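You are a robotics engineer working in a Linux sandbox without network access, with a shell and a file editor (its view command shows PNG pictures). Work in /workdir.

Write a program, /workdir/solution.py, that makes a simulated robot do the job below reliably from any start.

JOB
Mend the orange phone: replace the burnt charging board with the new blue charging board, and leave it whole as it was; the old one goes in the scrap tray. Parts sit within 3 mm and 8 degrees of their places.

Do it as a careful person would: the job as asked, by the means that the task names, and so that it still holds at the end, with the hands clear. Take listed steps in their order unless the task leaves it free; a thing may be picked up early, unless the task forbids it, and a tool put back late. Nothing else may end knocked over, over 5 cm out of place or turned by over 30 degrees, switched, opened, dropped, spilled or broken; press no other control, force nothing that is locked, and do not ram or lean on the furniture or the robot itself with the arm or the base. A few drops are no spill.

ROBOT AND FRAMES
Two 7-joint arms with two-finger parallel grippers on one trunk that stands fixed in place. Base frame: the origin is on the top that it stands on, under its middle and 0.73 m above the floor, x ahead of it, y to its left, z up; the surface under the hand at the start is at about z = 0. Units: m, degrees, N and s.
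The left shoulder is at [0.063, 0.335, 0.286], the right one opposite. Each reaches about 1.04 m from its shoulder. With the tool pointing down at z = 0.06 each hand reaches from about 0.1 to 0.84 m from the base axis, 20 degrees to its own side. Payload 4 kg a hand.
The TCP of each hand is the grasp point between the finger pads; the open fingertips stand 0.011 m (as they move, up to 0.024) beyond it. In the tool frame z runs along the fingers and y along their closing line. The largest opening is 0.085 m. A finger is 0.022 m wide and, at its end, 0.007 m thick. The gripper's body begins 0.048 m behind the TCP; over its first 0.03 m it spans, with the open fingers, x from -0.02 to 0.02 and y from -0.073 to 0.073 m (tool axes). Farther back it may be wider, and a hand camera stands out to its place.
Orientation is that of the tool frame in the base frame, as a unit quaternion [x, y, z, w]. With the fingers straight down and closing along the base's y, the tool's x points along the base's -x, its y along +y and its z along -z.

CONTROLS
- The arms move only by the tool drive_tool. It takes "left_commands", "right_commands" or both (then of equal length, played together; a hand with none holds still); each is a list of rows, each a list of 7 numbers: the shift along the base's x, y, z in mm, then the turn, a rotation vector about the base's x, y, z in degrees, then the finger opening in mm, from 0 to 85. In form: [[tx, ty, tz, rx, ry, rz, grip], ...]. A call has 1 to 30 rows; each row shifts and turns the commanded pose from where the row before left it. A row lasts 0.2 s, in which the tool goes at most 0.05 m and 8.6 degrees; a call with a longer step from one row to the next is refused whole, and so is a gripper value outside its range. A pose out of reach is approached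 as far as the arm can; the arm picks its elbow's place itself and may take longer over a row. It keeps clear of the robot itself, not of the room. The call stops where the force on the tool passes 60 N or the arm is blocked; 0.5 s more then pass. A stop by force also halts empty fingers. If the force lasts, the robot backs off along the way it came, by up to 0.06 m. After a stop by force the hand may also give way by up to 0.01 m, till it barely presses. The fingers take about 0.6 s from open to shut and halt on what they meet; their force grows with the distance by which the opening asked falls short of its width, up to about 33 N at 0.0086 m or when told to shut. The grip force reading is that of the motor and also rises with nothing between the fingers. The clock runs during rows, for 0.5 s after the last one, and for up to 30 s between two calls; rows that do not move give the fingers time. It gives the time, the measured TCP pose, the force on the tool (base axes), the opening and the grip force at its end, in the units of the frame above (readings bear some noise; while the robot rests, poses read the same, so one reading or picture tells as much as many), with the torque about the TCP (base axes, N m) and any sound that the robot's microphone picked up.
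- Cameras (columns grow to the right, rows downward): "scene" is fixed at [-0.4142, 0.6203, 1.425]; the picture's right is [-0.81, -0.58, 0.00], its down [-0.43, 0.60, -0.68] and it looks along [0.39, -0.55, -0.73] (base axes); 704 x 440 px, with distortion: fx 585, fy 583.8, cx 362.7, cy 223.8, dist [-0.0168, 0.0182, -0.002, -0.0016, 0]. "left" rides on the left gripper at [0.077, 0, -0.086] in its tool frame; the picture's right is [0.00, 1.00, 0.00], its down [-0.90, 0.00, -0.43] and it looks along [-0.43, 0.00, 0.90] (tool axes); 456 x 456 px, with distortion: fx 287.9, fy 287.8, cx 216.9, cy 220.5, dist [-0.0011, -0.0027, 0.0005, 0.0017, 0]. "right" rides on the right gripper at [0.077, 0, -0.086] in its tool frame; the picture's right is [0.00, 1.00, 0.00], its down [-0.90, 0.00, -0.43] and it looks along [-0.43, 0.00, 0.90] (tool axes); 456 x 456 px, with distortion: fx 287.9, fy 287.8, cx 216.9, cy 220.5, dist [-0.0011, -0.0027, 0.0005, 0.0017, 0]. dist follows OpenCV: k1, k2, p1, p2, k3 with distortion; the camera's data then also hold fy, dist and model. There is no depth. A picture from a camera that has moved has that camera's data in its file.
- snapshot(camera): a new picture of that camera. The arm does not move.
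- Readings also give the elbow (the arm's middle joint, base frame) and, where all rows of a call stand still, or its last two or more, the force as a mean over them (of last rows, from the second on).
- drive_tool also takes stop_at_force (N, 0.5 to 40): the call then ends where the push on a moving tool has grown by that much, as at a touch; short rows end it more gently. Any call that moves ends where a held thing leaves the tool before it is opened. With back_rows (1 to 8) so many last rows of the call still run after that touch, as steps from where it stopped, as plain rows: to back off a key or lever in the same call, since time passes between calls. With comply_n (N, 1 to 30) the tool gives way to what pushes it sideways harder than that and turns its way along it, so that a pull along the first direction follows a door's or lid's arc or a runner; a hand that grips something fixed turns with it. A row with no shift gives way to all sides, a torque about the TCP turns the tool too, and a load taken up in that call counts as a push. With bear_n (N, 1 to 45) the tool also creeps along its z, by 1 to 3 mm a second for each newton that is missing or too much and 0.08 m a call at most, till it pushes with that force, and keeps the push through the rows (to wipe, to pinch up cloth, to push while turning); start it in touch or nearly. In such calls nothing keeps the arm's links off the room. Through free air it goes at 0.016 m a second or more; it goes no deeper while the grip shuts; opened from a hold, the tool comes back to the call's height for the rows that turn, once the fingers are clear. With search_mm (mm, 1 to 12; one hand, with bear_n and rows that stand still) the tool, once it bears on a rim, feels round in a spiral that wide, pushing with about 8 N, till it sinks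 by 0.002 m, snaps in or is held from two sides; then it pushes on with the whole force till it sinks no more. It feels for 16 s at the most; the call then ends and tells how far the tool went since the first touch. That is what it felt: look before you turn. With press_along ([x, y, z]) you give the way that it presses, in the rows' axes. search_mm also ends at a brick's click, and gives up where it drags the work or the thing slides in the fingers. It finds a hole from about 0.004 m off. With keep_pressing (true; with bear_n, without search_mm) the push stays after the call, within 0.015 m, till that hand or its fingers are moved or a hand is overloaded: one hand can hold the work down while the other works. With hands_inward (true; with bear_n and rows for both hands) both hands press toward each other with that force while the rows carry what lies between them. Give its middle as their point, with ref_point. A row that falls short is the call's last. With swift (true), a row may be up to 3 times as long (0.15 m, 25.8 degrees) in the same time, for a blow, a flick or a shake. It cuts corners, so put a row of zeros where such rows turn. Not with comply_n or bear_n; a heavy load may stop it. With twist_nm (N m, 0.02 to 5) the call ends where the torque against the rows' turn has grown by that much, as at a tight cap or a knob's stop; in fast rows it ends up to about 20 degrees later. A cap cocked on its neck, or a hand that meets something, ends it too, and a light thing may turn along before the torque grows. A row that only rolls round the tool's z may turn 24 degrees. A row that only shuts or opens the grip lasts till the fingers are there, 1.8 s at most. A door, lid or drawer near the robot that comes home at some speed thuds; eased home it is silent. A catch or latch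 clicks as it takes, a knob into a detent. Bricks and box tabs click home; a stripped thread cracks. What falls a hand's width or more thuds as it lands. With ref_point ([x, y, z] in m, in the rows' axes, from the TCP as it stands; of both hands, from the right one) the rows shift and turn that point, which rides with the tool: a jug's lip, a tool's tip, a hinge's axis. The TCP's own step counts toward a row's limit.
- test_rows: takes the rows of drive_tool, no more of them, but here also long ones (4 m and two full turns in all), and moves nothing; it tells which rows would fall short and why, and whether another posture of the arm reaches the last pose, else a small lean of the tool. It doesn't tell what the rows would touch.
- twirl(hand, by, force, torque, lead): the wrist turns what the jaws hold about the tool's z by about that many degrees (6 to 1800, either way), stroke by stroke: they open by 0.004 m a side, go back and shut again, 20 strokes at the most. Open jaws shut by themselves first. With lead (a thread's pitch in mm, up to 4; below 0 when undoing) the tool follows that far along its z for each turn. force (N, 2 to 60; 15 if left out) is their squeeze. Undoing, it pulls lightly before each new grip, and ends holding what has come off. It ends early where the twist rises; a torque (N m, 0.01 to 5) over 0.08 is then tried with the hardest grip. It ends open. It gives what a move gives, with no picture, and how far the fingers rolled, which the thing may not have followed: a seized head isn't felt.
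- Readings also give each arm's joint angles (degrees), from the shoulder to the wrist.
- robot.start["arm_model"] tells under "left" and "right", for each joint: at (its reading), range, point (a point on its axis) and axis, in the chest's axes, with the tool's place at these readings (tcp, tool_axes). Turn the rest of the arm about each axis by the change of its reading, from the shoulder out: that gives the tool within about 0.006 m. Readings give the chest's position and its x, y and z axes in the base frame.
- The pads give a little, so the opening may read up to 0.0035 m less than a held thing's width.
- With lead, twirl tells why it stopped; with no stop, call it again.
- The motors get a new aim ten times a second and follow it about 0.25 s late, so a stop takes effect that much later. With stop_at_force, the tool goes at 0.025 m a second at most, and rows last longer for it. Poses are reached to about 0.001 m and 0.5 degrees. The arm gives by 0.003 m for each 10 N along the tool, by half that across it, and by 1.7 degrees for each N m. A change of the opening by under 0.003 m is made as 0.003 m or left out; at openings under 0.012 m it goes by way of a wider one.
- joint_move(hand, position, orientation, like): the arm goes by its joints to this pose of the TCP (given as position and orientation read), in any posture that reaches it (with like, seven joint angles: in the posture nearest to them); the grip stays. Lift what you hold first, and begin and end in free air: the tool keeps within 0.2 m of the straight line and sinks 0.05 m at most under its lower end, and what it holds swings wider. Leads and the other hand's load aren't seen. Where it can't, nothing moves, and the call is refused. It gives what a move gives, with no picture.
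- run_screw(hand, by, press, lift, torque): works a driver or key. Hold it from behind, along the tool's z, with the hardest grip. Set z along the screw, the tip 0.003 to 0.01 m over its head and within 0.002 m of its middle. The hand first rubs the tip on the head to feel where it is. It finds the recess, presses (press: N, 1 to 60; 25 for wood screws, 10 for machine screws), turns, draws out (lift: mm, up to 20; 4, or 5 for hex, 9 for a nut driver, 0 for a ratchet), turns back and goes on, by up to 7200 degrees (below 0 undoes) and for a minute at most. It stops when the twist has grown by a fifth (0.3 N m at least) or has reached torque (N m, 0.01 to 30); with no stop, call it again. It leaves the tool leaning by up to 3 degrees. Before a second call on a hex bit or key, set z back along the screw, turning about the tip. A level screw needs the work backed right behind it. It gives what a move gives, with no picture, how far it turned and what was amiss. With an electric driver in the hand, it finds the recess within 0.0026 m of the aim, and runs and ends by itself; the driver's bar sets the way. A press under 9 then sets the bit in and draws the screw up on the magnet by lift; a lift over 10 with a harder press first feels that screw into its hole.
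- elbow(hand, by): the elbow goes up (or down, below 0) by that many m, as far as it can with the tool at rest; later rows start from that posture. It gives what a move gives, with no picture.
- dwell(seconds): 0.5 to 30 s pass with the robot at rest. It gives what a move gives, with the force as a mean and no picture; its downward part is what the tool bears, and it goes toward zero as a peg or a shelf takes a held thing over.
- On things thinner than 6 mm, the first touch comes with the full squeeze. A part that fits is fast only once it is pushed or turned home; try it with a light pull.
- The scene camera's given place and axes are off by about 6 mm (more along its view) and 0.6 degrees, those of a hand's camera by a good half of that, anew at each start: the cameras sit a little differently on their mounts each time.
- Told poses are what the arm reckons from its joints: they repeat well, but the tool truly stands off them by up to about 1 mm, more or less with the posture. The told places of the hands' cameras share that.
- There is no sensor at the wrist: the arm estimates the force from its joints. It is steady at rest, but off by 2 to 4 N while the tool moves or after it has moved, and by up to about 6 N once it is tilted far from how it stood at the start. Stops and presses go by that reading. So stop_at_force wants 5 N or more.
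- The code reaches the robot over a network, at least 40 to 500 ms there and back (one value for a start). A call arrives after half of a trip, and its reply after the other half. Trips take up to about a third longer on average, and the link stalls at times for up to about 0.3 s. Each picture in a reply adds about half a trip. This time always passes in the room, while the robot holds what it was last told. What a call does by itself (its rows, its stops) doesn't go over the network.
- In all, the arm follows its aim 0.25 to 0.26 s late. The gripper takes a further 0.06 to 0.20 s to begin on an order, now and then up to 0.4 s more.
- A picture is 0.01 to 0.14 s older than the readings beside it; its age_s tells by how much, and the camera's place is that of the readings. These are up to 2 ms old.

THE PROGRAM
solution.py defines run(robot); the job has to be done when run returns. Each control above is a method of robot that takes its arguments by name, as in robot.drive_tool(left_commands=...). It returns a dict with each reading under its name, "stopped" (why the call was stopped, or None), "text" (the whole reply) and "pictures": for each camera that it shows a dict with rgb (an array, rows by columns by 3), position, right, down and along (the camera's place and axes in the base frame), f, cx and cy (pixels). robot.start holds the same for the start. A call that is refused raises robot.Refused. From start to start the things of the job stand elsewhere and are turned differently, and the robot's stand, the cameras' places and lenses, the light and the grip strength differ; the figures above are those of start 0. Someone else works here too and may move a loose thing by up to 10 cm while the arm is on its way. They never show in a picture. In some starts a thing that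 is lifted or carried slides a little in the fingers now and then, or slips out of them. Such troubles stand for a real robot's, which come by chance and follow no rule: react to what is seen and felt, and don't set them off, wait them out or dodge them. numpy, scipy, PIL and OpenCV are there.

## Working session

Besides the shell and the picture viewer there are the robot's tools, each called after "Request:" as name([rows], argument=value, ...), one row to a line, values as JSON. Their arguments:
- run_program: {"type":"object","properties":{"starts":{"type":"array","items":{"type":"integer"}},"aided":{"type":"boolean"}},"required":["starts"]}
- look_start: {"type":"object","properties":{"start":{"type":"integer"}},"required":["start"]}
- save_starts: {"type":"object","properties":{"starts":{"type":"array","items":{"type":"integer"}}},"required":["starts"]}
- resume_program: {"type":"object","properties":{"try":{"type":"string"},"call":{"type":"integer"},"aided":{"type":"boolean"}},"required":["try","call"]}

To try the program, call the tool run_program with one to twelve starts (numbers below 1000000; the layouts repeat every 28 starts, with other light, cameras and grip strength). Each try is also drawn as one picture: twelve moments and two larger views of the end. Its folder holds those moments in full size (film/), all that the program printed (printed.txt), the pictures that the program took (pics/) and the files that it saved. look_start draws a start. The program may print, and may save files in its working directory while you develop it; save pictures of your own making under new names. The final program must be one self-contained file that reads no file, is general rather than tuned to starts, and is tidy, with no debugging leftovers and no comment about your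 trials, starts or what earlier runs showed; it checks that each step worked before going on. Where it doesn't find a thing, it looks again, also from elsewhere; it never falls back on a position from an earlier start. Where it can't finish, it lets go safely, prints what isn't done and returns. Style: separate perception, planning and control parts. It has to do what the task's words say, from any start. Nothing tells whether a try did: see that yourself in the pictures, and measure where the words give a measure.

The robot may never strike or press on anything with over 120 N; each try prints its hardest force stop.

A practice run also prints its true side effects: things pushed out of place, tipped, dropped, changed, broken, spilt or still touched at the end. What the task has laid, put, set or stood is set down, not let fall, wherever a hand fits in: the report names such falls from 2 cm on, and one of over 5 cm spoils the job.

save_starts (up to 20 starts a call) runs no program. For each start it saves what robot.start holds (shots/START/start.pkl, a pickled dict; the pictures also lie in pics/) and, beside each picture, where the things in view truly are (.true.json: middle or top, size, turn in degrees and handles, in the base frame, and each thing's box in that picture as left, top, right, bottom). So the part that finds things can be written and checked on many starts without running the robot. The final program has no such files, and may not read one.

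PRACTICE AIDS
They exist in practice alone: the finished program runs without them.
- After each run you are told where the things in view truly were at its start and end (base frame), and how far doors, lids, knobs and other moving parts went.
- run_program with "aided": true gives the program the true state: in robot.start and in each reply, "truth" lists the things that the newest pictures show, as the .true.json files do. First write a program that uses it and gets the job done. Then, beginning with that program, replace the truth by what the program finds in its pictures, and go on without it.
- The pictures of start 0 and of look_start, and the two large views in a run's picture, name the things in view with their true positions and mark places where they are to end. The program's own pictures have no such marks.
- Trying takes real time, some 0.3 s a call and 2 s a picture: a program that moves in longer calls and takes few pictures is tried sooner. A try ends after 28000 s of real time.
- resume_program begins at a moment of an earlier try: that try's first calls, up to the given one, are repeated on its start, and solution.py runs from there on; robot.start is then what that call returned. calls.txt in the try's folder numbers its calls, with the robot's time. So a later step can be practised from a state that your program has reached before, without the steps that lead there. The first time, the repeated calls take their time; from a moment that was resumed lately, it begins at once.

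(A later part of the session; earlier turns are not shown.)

```bash
cd /workdir; ls; cat lib1.py; cat tmp/geo.py; cat tmp/ba.py; cat tmp/mont.py tmp/crop.py; ls runs; ls runs/012_start0
```

```text
exp1.py
exp2.py
exp3.py
exp4.py
exp5.py
exp6.py
exp7.py
exp8.py
lib0.py
lib1.py
pics
runs
shots
solution.py
start0
tmp
import numpy as np, cv2, json, pickle
from scipy.spatial.transform import Rotation as Rot
DOWN = Rot.from_quat([0, 1, 0, 0])
def down(yaw=180.0, pitch=0.0):
    return Rot.from_euler('z', yaw, degrees=True) * Rot.from_euler('y', -pitch, degrees=True) * DOWN
CAM_T = np.array([77., 0, -86]); CAM_A = np.array([-0.43, 0, 0.903])
def ext(w):
    s = 37.5 - (85 - w)/2
    return 10.6 + np.sqrt(57.15**2 - s*s) - 43.1
class Arm:
    def __init__(s, robot, side='left'):
        s.robot, s.side = robot, side
        s.take(robot.start); s.g = min(85, s.opening); s.cp, s.cR = s.p.copy(), s.R
        if robot.start[side+'_gripper_force'] > 10: s.g = 0
    def take(s, r):
        s.r = r
        s.p = np.array(r[s.side + '_position'])*1000; s.R = Rot.from_quat(r[s.side + '_orientation'])
        s.f = np.array(r[s.side + '_ft_force']); s.opening = r[s.side + '_opening']*1000
    def rows(s, rows, say=None, **kw):
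        r = s.robot.drive_tool(**{s.side + '_commands': [[float(v) for v in x] for x in rows]}, **kw)
        s.take(r); s.g = rows[-1][6]
        for x in rows:
            s.cp = s.cp + x[:3]; s.cR = Rot.from_rotvec(x[3:6], degrees=True) * s.cR
        if r['stopped'] or 'bear_n' in kw or 'out of reach' in r['text']: s.cp = s.p.copy()
        extra=[l for l in r['text'].split('\n') if not l.startswith(('left_','right_','chest','clock','left joints','right joints','stopped'))]
        if say or extra or (r['stopped'] and 'as was asked' not in r['stopped']):
            print(say, np.round(s.p,1), 'F', s.f, 'open', round(s.opening,1), r[s.side+'_gripper_force'], (r['stopped'] or '').replace('(left hand): the force on the tool changed by as much as was asked','F')[:20], extra or '')
        return r
    def go(s, p, R=None, grip=None, step=30, turn=8, hold=0, **kw):
        R = s.cR if R is None else R
        grip = s.g if grip is None else grip
        d = (np.array(p) - s.cp); w = (R * s.cR.inv()).as_rotvec(degrees=True)
        n = int(max(1, np.ceil(np.linalg.norm(d) / step), np.ceil(np.linalg.norm(w) / turn)))
        rows = [[*(d / n), *(w / n), grip]] * n + [[0]*6+[grip]]*hold
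        while rows:
            r = s.rows(rows[:30], **kw); rows = rows[30:]
            if r['stopped']: break
        return r
    def grip(s, g, **kw): return s.rows([[0,0,0,0,0,0,g]]*2, **kw)
    def look(s, target, dist, R):
        return s.go(np.array(target) - R.apply(CAM_A) * dist - R.apply(CAM_T), R, hold=2)
    def snap(s, name):
        r = s.robot.snapshot(camera=s.side); pic = r["pictures"][s.side]
        pickle.dump((pic, s.p/1000, s.R.as_quat(), r.get('truth')), open(name + '.pkl', 'wb'))
        cv2.imwrite(name + '.png', pic['rgb'][..., ::-1])
        return r
def test(A, p, R, tag):
    d = (np.array(p) - A.cp); w = (R * A.cR.inv()).as_rotvec(degrees=True)
    r = A.robot.test_rows(**{A.side+'_commands': [[*map(float,d), *map(float,w), A.g]]})
    print('TEST', tag, np.round(p,1), r['text'][:300].replace('\n',' | ').replace('left hand would fall short: row 1 ',''))
def tr(r, key):
    for t in r.get('truth') or []:
        if key in t['name']: print('    ', t['name'], t.get('centre'), t['yaw'], t.get('tilt'), t.get('foot_top_z'))
import numpy as np, cv2, pickle
from scipy.spatial.transform import Rotation as Rot
from scipy.optimize import least_squares
from scipy.ndimage import map_coordinates
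class V:
    def __init__(s, f):
        pic, s.tp, s.tq, s.truth = pickle.load(open(f,'rb')); s.name=f
        s.rgb=pic['rgb']; s.im=cv2.GaussianBlur(pic['rgb'].astype(np.float32),(0,0),0.6)
        R=np.array([pic['right'],pic['down'],pic['along']]).T; u,_,vt=np.linalg.svd(R); s.R0=u@vt; s.t0=np.array(pic['position'])*1000
        s.K=np.array([[pic['f'],0,pic['cx']],[0,pic['fy'],pic['cy']],[0,0,1]]); s.d=np.array(pic['dist'],float); s.set(np.zeros(6))
    def set(s,h):
        s.R=s.R0@Rot.from_rotvec(h[3:],degrees=True).as_matrix(); s.t=s.t0+s.R0@h[:3]
    def proj(s,P):
        c=(P-s.t)@s.R; x=c[...,0]/c[...,2]; y=c[...,1]/c[...,2]; k1,k2,p1,p2,k3=s.d; r=x*x+y*y; g=1+k1*r+k2*r*r
        return np.stack([s.K[0,0]*(x*g+2*p1*x*y+p2*(r+2*x*x))+s.K[0,2], s.K[1,1]*(y*g+p1*(r+2*y*y)+2*p2*x*y)+s.K[1,2]],-1)
    def ray(s,px):
        n=cv2.undistortPoints(np.array(px,float).reshape(-1,1,2),s.K,s.d).reshape(-1,2); d=np.c_[n,np.ones(len(n))]@s.R.T
        return d/np.linalg.norm(d,axis=1)[:,None]
    def onz(s,px,z):
        d=s.ray(px); return s.t+d*((z-s.t[2])/d[:,2])[:,None]
    def ortho(s,c,half,z,res=0.125,yaw=0):
        a=np.arange(half[0],-half[0],-res); b=np.arange(half[1],-half[1],-res); A,B=np.meshgrid(a,b,indexing='ij')
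        cs,sn=np.cos(np.radians(yaw)),np.sin(np.radians(yaw))
        p=s.proj(np.stack([c[0]+cs*A-sn*B,c[1]+sn*A+cs*B,np.full_like(A,z)],-1)).astype(np.float32)
        return cv2.remap(s.rgb,p[...,0],p[...,1],cv2.INTER_CUBIC)
def tri(obs):
    A=np.zeros((3,3));b=np.zeros(3)
    for v,px in obs:
        d=v.ray(px)[0]; M=np.eye(3)-np.outer(d,d); A+=M; b+=M@v.t
    P=np.linalg.solve(A,b); return P,[np.round(v.proj(P)-px,1) for v,px in obs]
def grid(im,c,half,res=0.125,step=5):
    im=np.ascontiguousarray(im[...,::-1])
    for a in np.arange(np.ceil((c[0]-half[0])/step)*step,c[0]+half[0],step):
        r=int(round((c[0]+half[0]-a)/res)); cv2.line(im,(0,r),(12,r),(0,255,0),1); cv2.line(im,(im.shape[1]-12,r),(im.shape[1],r),(0,255,0),1); cv2.putText(im,'%d'%(a),(14,r+4),0,0.35,(0,255,0),1)
    for b in np.arange(np.ceil((c[1]-half[1])/step)*step,c[1]+half[1],step):
        r=int(round((c[1]+half[1]-b)/res)); cv2.line(im,(r,0),(r,12),(0,255,0),1); cv2.putText(im,'%d'%(b),(r-8,22),0,0.35,(0,255,0),1)
    return im
import sys; sys.path.insert(0,'tmp')
from geo import *
def rect(p,sides='NSEW',m=1.0):
    x0,x1,y0,y1,z=p[:5]; P=[];T=[]; u=np.linspace(0,1,14)
    for s in sides:
        if s in 'NS': P.append(np.c_[np.full(14,x1 if s=='N' else x0),y0+m+(y1-y0-2*m)*u,np.full(14,z)]); T+=[[0,1,0]]*14
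        else: P.append(np.c_[x0+m+(x1-x0-2*m)*u,np.full(14,y1 if s=='W' else y0),np.full(14,z)]); T+=[[1,0,0]]*14
    return np.vstack(P),np.array(T,float)
def circ(p):
    a=np.linspace(0,2*np.pi,16,endpoint=False)
    return np.c_[p[0]+p[2]*np.cos(a),p[1]+p[2]*np.sin(a),np.full(16,p[3])],np.c_[-np.sin(a),np.cos(a),0*a]
def find(v,P,T,r):
    u=v.proj(P); t=v.proj(P+T*0.1)-u; t/=np.linalg.norm(t,axis=1)[:,None]; n=np.c_[t[:,1],-t[:,0]]
    o=np.arange(-r-0.5,r+0.51,0.25)
    q=u[:,None,None]+n[:,None,None]*o[None,:,None,None]+t[:,None,None]*np.array([-1,0,1.])[None,None,:,None]
    pr=np.stack([map_coordinates(v.im[...,c],[q[...,1],q[...,0]],order=1,mode='nearest') for c in range(3)],-1).mean(2)
    g=np.linalg.norm(pr[:,4:]-pr[:,:-4],axis=-1); oo=o[2:-2]
    g=cv2.GaussianBlur(g,(5,1),1.0)
    pk=(g[:,1:-1]>=g[:,2:])&(g[:,1:-1]>=g[:,:-2])
    sc=g[:,1:-1]*pk*np.exp(-0.5*(oo[1:-1]/(0.7*r))**2); k=sc.argmax(1)+1; i=np.arange(len(k))
    a,b,c=g[i,k-1],g[i,k],g[i,k+1]; d=oo[k]+0.25*np.clip(0.5*(a-c)/np.minimum(a-2*b+c,-1e-6),-.5,.5)
    ok=(sc.max(1)>6)&(u>4).all(1)&(u<451).all(1)
    return u+n*d[:,None],n,ok
def solve(prims,views,h,w,fix_h=False,radii=(5,4,3,2.5,2,2),draw=None):
    names=list(prims); x=np.concatenate([h,w]+[prims[k]['p'] for k in names]); x0=x.copy()
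    sl={};i=10
    for k in names: sl[k]=slice(i,i+len(prims[k]['p'])); i=sl[k].stop
    sig=np.full(len(x),5.); sig[3:6]=.4; sig[6:10]=[1,1,1,.2]
    if fix_h: sig[:10]=1e-3
    for k in names:
        for j in prims[k].get('fix',()): sig[sl[k].start+j]=1e-2
    def pts(k,x):
        pr=prims[k]; P,T=circ(x[sl[k]]) if len(pr['p'])==4 else rect(x[sl[k]],pr.get('s','NSEW'),pr.get('m',1))
        o=pr.get('o',(195,-275,0)); R=Rot.from_euler('z',o[2]+x[9],degrees=True).as_matrix()
        return P@R.T+[o[0],o[1],0]+x[6:9],T@R.T
    for r in radii:
        for v in views.values(): v.set(x[:6])
        M=[(k,views[n],*find(views[n],*pts(k,x),r)) for k in names for n in prims[k]['v']]
        def f(x):
            for v in views.values(): v.set(x[:6])
            PP={k:pts(k,x)[0] for k in names}
            return np.concatenate([(((v.proj(PP[k])-q)*n).sum(1))[ok] for k,v,q,n,ok in M]+[(x-x0)/sig*0.3])
        x=least_squares(f,x,loss='cauchy',f_scale=0.25*r,max_nfev=8).x
    f(x); print('h',np.round(x[:6],2),'w',np.round(x[6:10],2))
    for k in names:
        rs=[(((v.proj(pts(k,x)[0])-q)*n).sum(1))[ok] for kk,v,q,n,ok in M if kk==k]
        print(k,np.round(x[sl[k]],2),np.round([np.median(abs(a)) for a in rs if len(a)],2))
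    if draw:
        out=[]
        for n,(x0_,y0_,sz) in draw.items():
            v=views[n]; S=540/sz; im=cv2.resize(v.rgb[y0_:y0_+sz,x0_:x0_+sz,::-1],(540,540),interpolation=cv2.INTER_CUBIC)
            for k in names:
                if n in prims[k]['v']:
                    for u in v.proj(pts(k,x)[0]): cv2.circle(im,tuple(np.round((u-[x0_,y0_]+.5)*S-.5).astype(int).tolist()),1,(0,255,0),-1)
            out.append(im)
        cv2.imwrite('tmp/a.png',np.vstack([np.hstack(out[i:i+3]) for i in range(0,len(out),3)]))
    return x
if __name__=='__main__':
    D='runs/006_start1/'
    ns='top0 top1 cover_pre cover_grip bat_pre bat_grip bat_up spk0 spk1 spk2 spk3 spk_pre old0 old1 old2 old3'.split()
    views={n:V(D+n+'.pkl') for n in ns}
    for n in 'c0 in0 in1 in2'.split(): views[n]=V('runs/005_start1/'+n+'.pkl')
    cov='top0 top1 cover_pre cover_grip c0'.split(); bat='bat_pre bat_grip in0 in1 in2'.split(); spk='spk0 spk1 spk2 spk3 spk_pre'.split(); old='old0 old1 old2 old3'.split()
    prims={
     'jig':dict(p=[-92,92,-42,42,12],m=8,v=cov+bat+spk+old,s='NEW'),
     'panel':dict(p=[-53,27,-22,22,42.1],m=5,v=cov,fix=[4]),
     'cover':dict(p=[-63,63,-28,28,42],m=7,v=cov,fix=[4]),
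     'lens':dict(p=[50,-12,6.4,42.2],v=cov[2:],fix=[3]),
     'clampN':dict(p=[63.5,75,-15,15,23.5],v=cov[2:]+bat+spk,s='NEW'),
     'clampS':dict(p=[-75,-63.5,-15,15,23.5],v=old+spk,s='SEW'),
     'shield':dict(p=[45,55,0,22,30],v=bat+spk),
     'slot':dict(p=[30,38,-13.5,13.5,28],v=spk+old[2:]),
     'bat':dict(p=[-15,45,-21,21,38],v=bat,m=3),
     'band':dict(p=[28,41,-18.5,18.5,38],v=bat),
     'spk':dict(p=[-56.5,-17.5,-21,21,38.5],v=bat+spk,m=3),
     'grille':dict(p=[-40,-28,-13,13,38.5],v=bat+spk),
     'tongue':dict(p=[-17,-5.5,-12,12,27.5],v=spk,s='NEW'),
    }
    solve(prims,views,[7.46,1.56,5.0,0.156,0.52,-0.2],[0,1.2,1,0],draw={'cover_pre':(60,40,300),'bat_pre':(60,40,300),'spk3':(40,40,380),'spk1':(40,0,340),'old2':(60,40,300),'in2':(60,60,340)})
import sys,cv2,numpy as np
out,cols,scale=sys.argv[1],int(sys.argv[2]),float(sys.argv[3])
ims=[]
for f in sys.argv[4:]:
    rot=f.endswith(':r'); f=f[:-2] if rot else f
    im=cv2.imread(f)
    if rot: im=im[::-1,::-1]
    im=cv2.resize(im,None,fx=scale,fy=scale,interpolation=cv2.INTER_CUBIC if scale>1 else cv2.INTER_AREA)
    cv2.putText(im,'/'.join(f.split('/')[-2:])[-34:],(3,14),0,0.45,(0,255,255),1)
    ims.append(im)
h=max(i.shape[0] for i in ims); w=max(i.shape[1] for i in ims)
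ims=[cv2.copyMakeBorder(i,0,h-i.shape[0],0,w-i.shape[1],0) for i in ims]
while len(ims)%cols: ims.append(np.zeros_like(ims[0]))
cv2.imwrite(out,np.vstack([np.hstack(ims[i:i+cols]) for i in range(0,len(ims),cols)]))
import sys,cv2,numpy as np
# out cols scale x0 y0 x1 y1 files
out,cols,scale=sys.argv[1],int(sys.argv[2]),float(sys.argv[3]); x0,y0,x1,y1=map(int,sys.argv[4:8])
ims=[]
for f in sys.argv[8:]:
    im=cv2.imread(f)[y0:y1,x0:x1]
    im=cv2.resize(im,None,fx=scale,fy=scale,interpolation=cv2.INTER_CUBIC)
    cv2.putText(im,'/'.join(f.split('/')[-2:])[-34:],(3,14),0,0.45,(0,255,255),1)
    ims.append(im)
while len(ims)%cols: ims.append(np.zeros_like(ims[0]))
cv2.imwrite(out,np.vstack([np.hstack(ims[i:i+cols]) for i in range(0,len(ims),cols)]))
002_start1
004_start0
005_start1
006_start1
007_start1
008_start1
009_start1
010_start1
011_start1
012_start0
012_start12
012_start16
012_start3
012_start5
012_start7
c0.pkl
c0.png
c1.pkl
c1.png
c2.pkl
c2.png
c3.pkl
c3.png
c4.pkl
c4.png
c5.pkl
c5.png
c6.pkl
c6.png
calls.txt
film
film.png
n0.pkl
n0.png
n1.pkl
n1.png
over.pkl
over.png
pics
printed.txt
solution.py
touch.pkl
```

```bash
cd /workdir; F=""; for s in 0 3 5 7 12 16; do for n in over c0 c1 c4 n1; do F="$F runs/012_start$s/$n.png"; done; done; python tmp/mont.py tmp/a.png 5 0.75 $F; cat exp8.py; python tmp/mont.py tmp/b.png 2 1 shots/0/pics/000_scene.png shots/3/pics/000_scene.png shots/5/pics/000_scene.png shots/7/pics/000_scene.png shots/12/pics/000_scene.png shots/16/pics/000_scene.png
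```

```text
def run(robot):
    L = Arm(robot); Rr = Arm(robot,'right')
    Rr.go([Rr.p[0],Rr.p[1],400]); Rr.go([250,-680,400]); print('R', Rr.r['right_elbow'], Rr.r['right_joint angles'], [k for k in Rr.r if not k.startswith(('left_','right_'))])
    L.go([L.p[0], L.p[1], 360]); L.go([270,-100,330],down(90)); L.go([190,-150,250],down(179,-15),hold=2); L.snap('over')
    L.go([195,-275,125],down(180),hold=2,grip=85); L.snap('c0')
    L.go([195,-275,125],down(115),hold=2); L.snap('c1')
    L.go([195,-275,125],down(260),hold=2); L.snap('c2')
    L.go([235,-255,180],down(180),hold=2); L.snap('c3')
    L.go([180,-275,85],down(180),hold=2); L.snap('c4')
    L.go([195,-275,78],grip=0,hold=2); L.snap('c5')
    L.go([195,-275,55],step=1.5,stop_at_force=5,say='touch'); pickle.dump(L.p,open('touch.pkl','wb'))
    L.go(L.p+[0,0,30],grip=22)
    t=[x for x in L.snap('c6')['truth'] if 'new blue' in x['name']][0]; c=np.array(t['centre'])*1000
    R=down(270+t['yaw']+90,4)
    L.go([c[0],c[1],90],R,hold=2,say='new'); print(L.r['left_joint angles']); L.snap('n0')
    L.go([c[0],c[1],60],R,hold=2); L.snap('n1')
```

View /workdir/tmp/a.png

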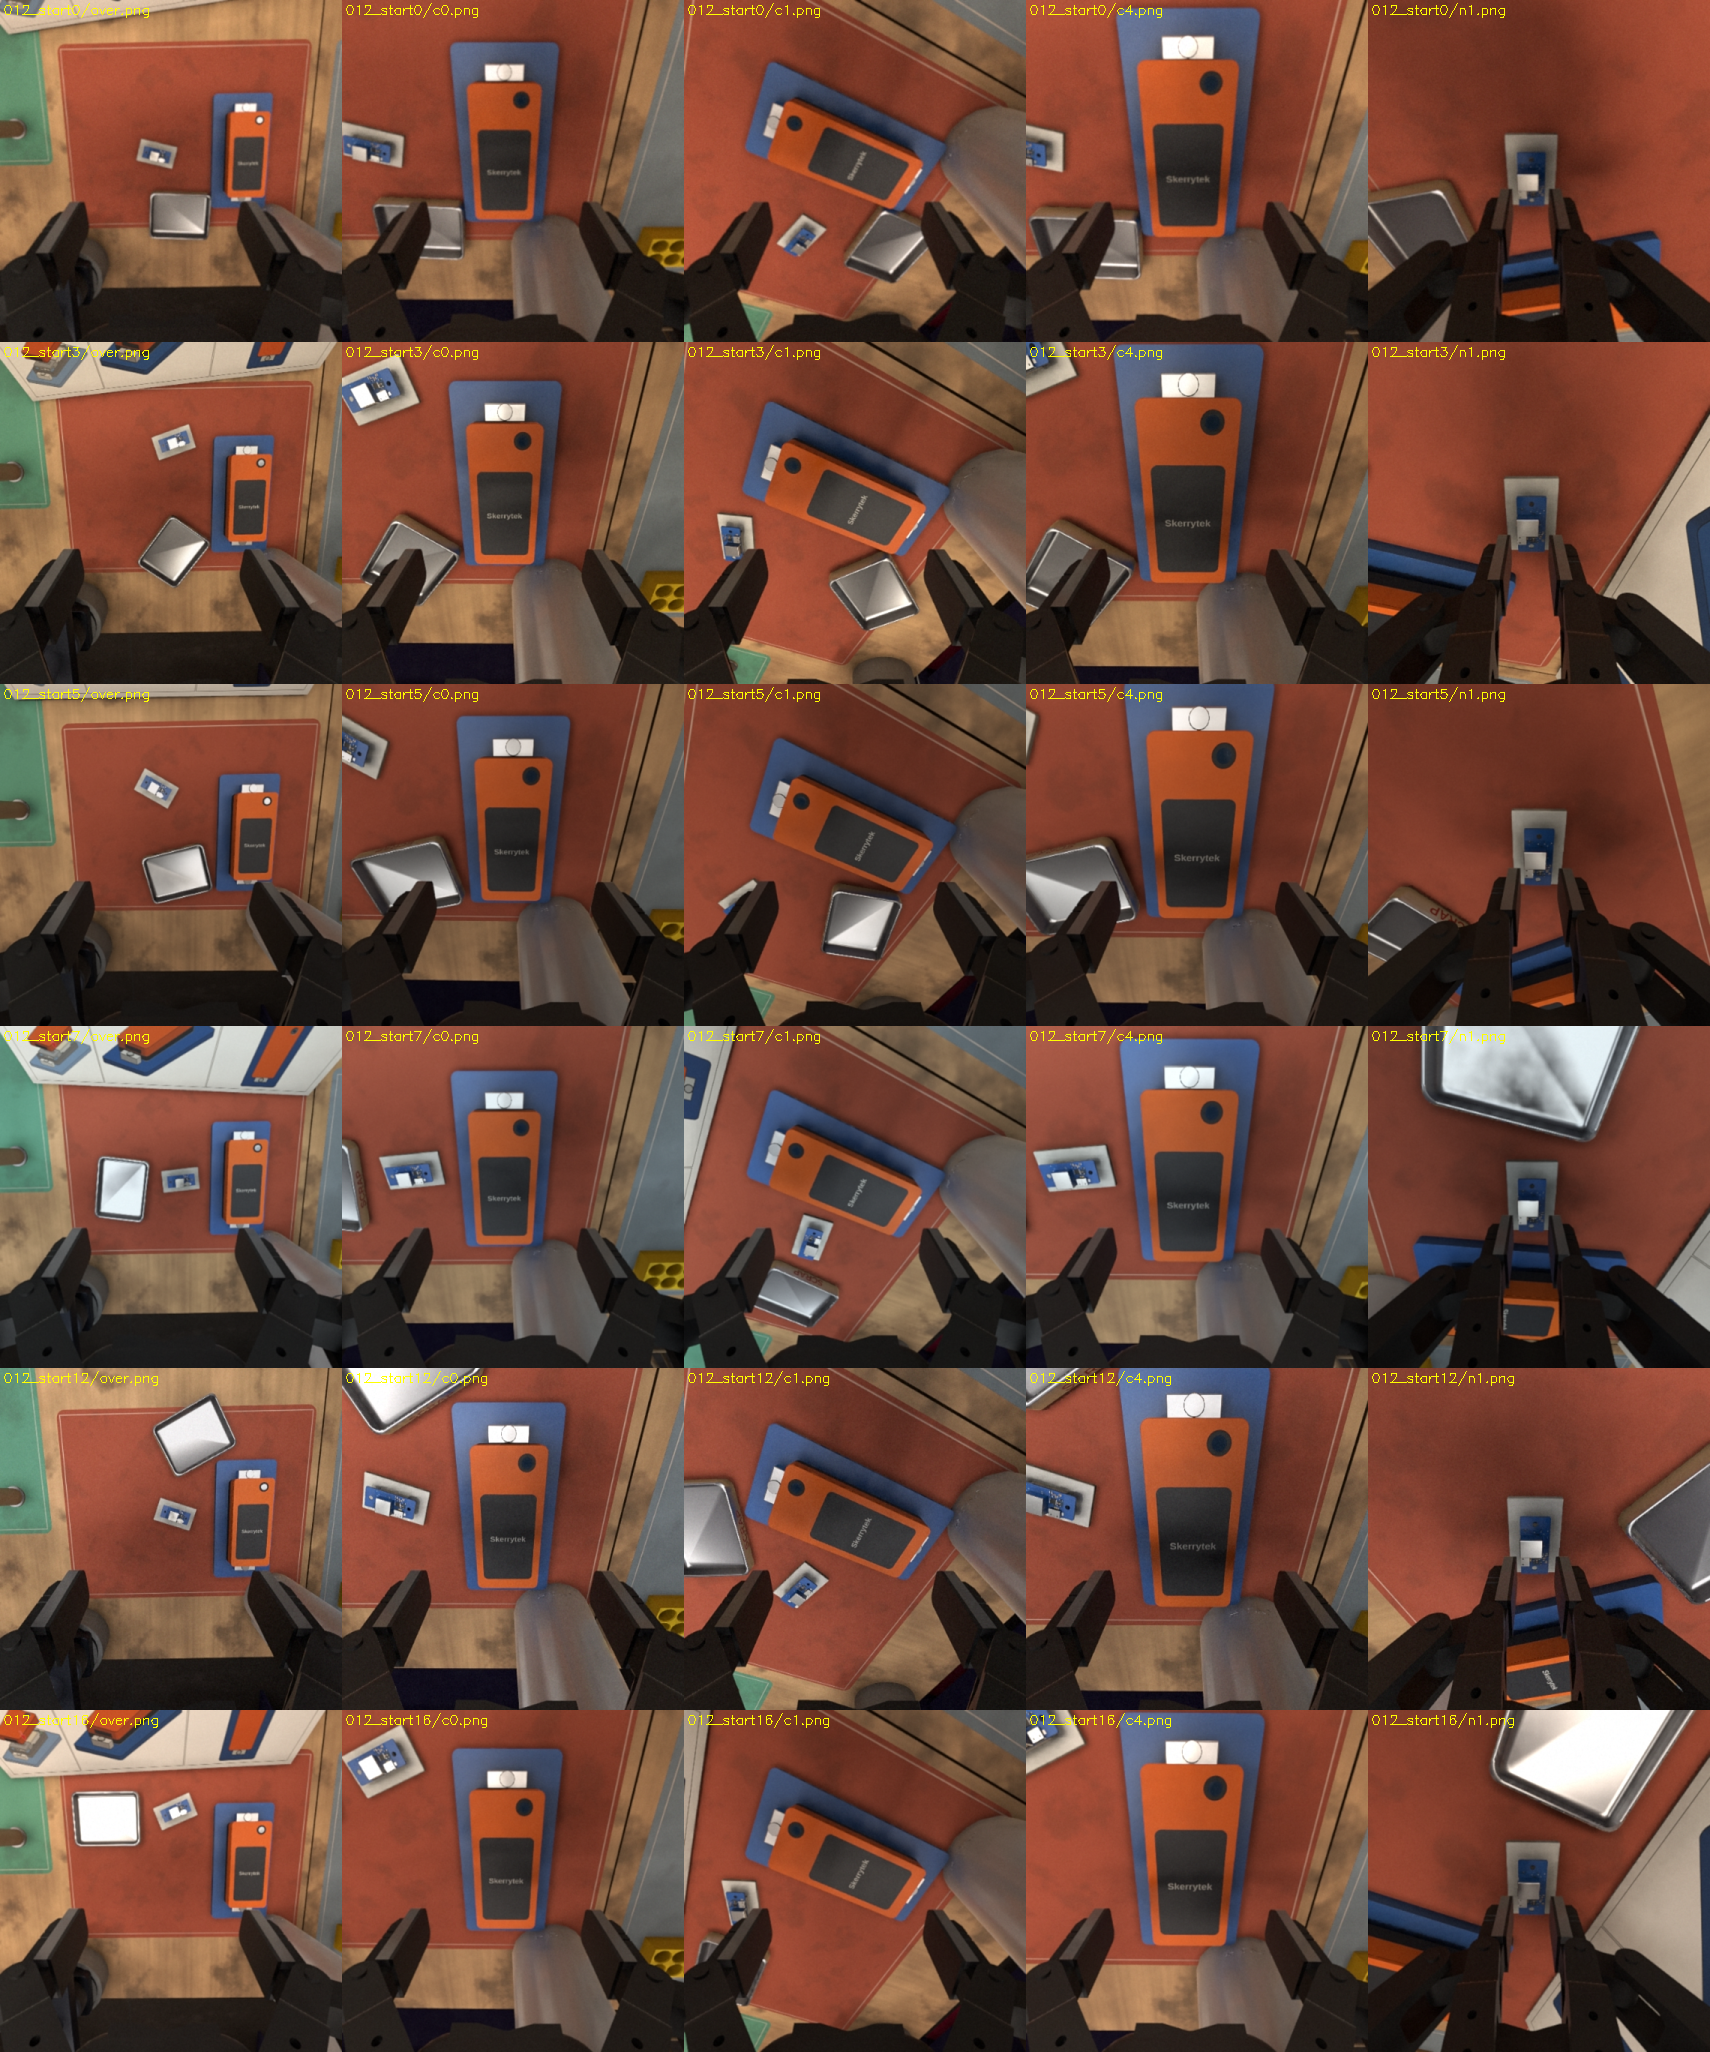

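View /workdir/tmp/b.png

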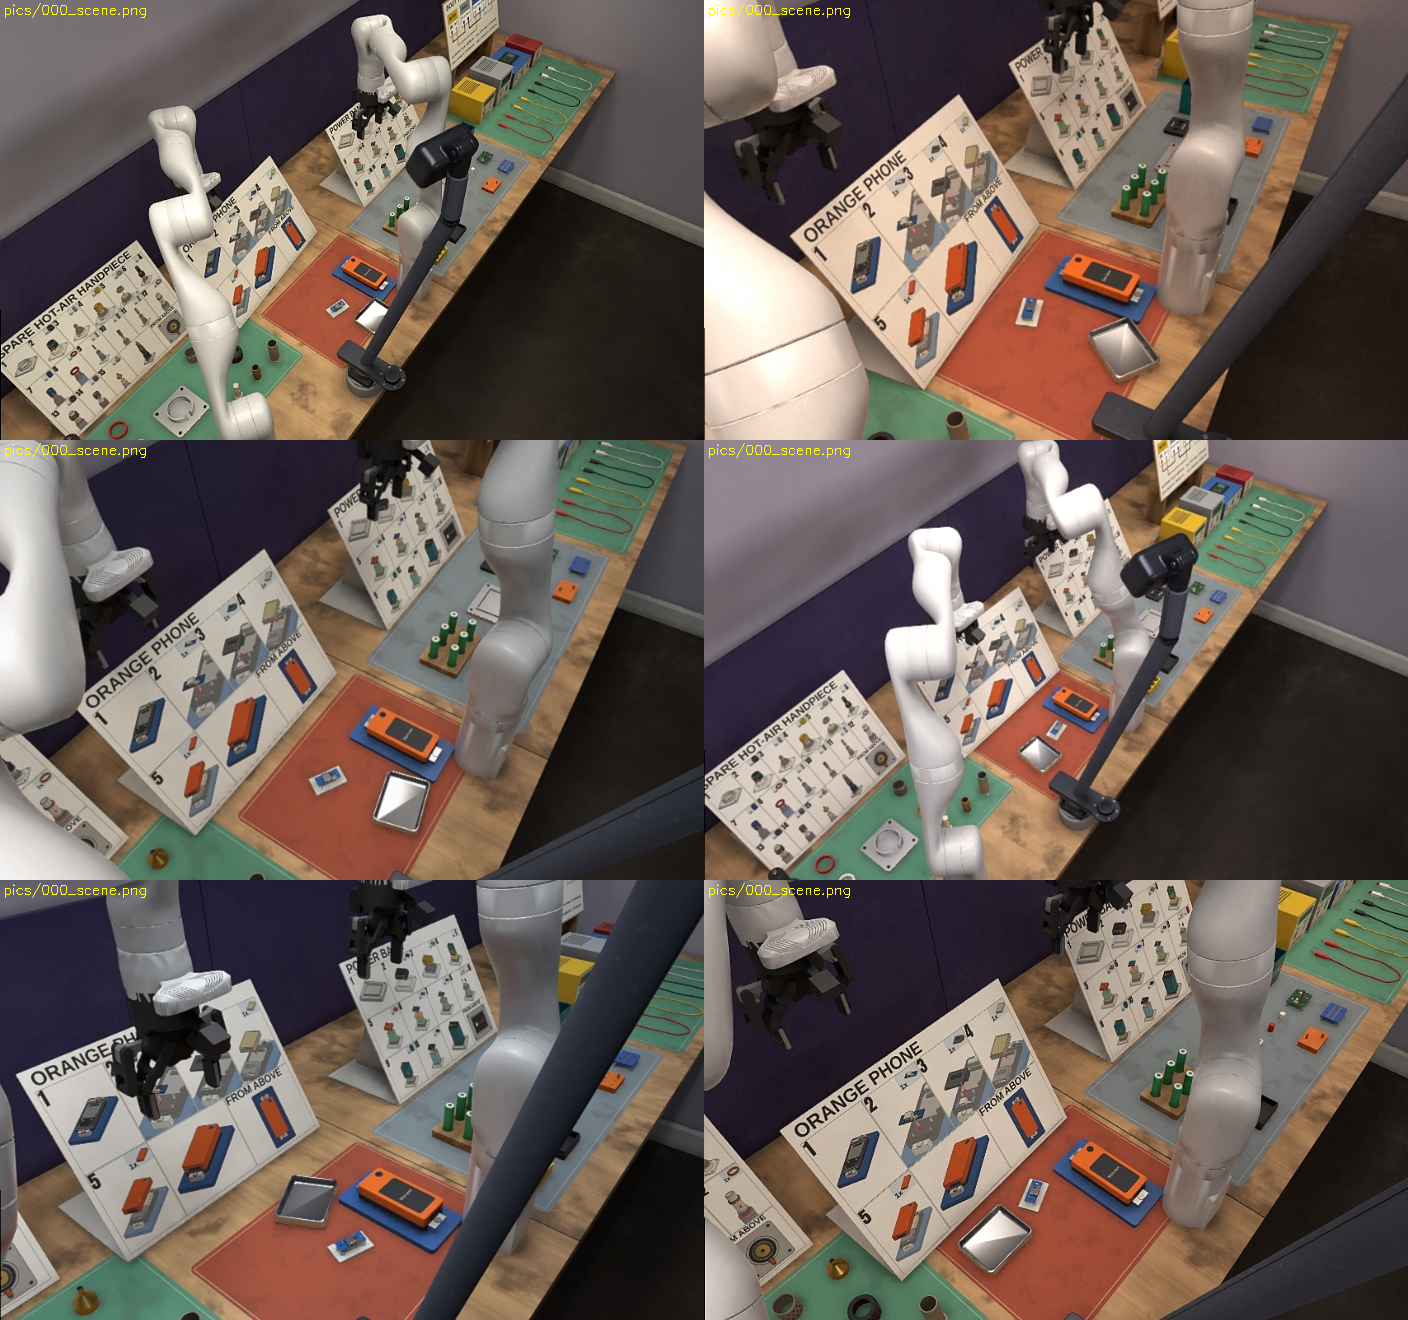

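```bash
cd /workdir; D=runs/006_start1; ls $D | tr '\n' ' '; ls runs/011_start1 | tr '\n' ' '; python tmp/mont.py tmp/a.png 4 1 $D/cover_grip.png $D/cover_up.png $D/cover_put.png $D/cover_left.png $D/bat_pre.png $D/bat_grip.png $D/bat_up.png $D/bat_left.png $D/spk_pre.png $D/spk_grip.png $D/spk_up.png $D/spk_left.png $D/old0.png $D/old1.png $D/old2.png $D/old3.png; D=runs/011_start1;  python tmp/mont.py tmp/b.png 4 1 $D/pre.png $D/grip.png $D/up.png $D/in.png $D/n0.png $D/n1.png $D/n2.png $D/n3.png $D/n4.png $D/n5.png $D/n6.png $D/n7.png
```

```text
bat_grip.pkl bat_grip.png bat_left.pkl bat_left.png bat_pre.pkl bat_pre.png bat_put.pkl bat_put.png bat_up.pkl bat_up.png calls.txt cover_grip.pkl cover_grip.png cover_left.pkl cover_left.png cover_pre.pkl cover_pre.png cover_put.pkl cover_put.png cover_up.pkl cover_up.png film film.png fing0.pkl fing0.png fing14.pkl fing14.png fing42.pkl fing42.png fing56.pkl fing56.png fing80.pkl fing80.png new0.pkl new0.png new1.pkl new1.png new2.pkl new2.png new3.pkl new3.png new4.pkl new4.png new5.pkl new5.png new6.pkl new6.png new7.pkl new7.png old0.pkl old0.png old1.pkl old1.png old2.pkl old2.png old3.pkl old3.png pics printed.txt solution.py spk0.pkl spk0.png spk1.pkl spk1.png spk2.pkl spk2.png spk3.pkl spk3.png spk_grip.pkl spk_grip.png spk_left.pkl spk_left.png spk_pre.pkl spk_pre.png spk_put.pkl spk_put.png spk_up.pkl spk_up.png top0.pkl top0.png top1.pkl top1.png calls.txt film film.png grip.pkl grip.png in.pkl in.png n0.pkl n0.png n1.pkl n1.png n2.pkl n2.png n3.pkl n3.png n4.pkl n4.png n5.pkl n5.png n6.pkl n6.png n7.pkl n7.png pics pre.pkl pre.png printed.txt solution.py tray.pkl tray.png up.pkl up.png 
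```

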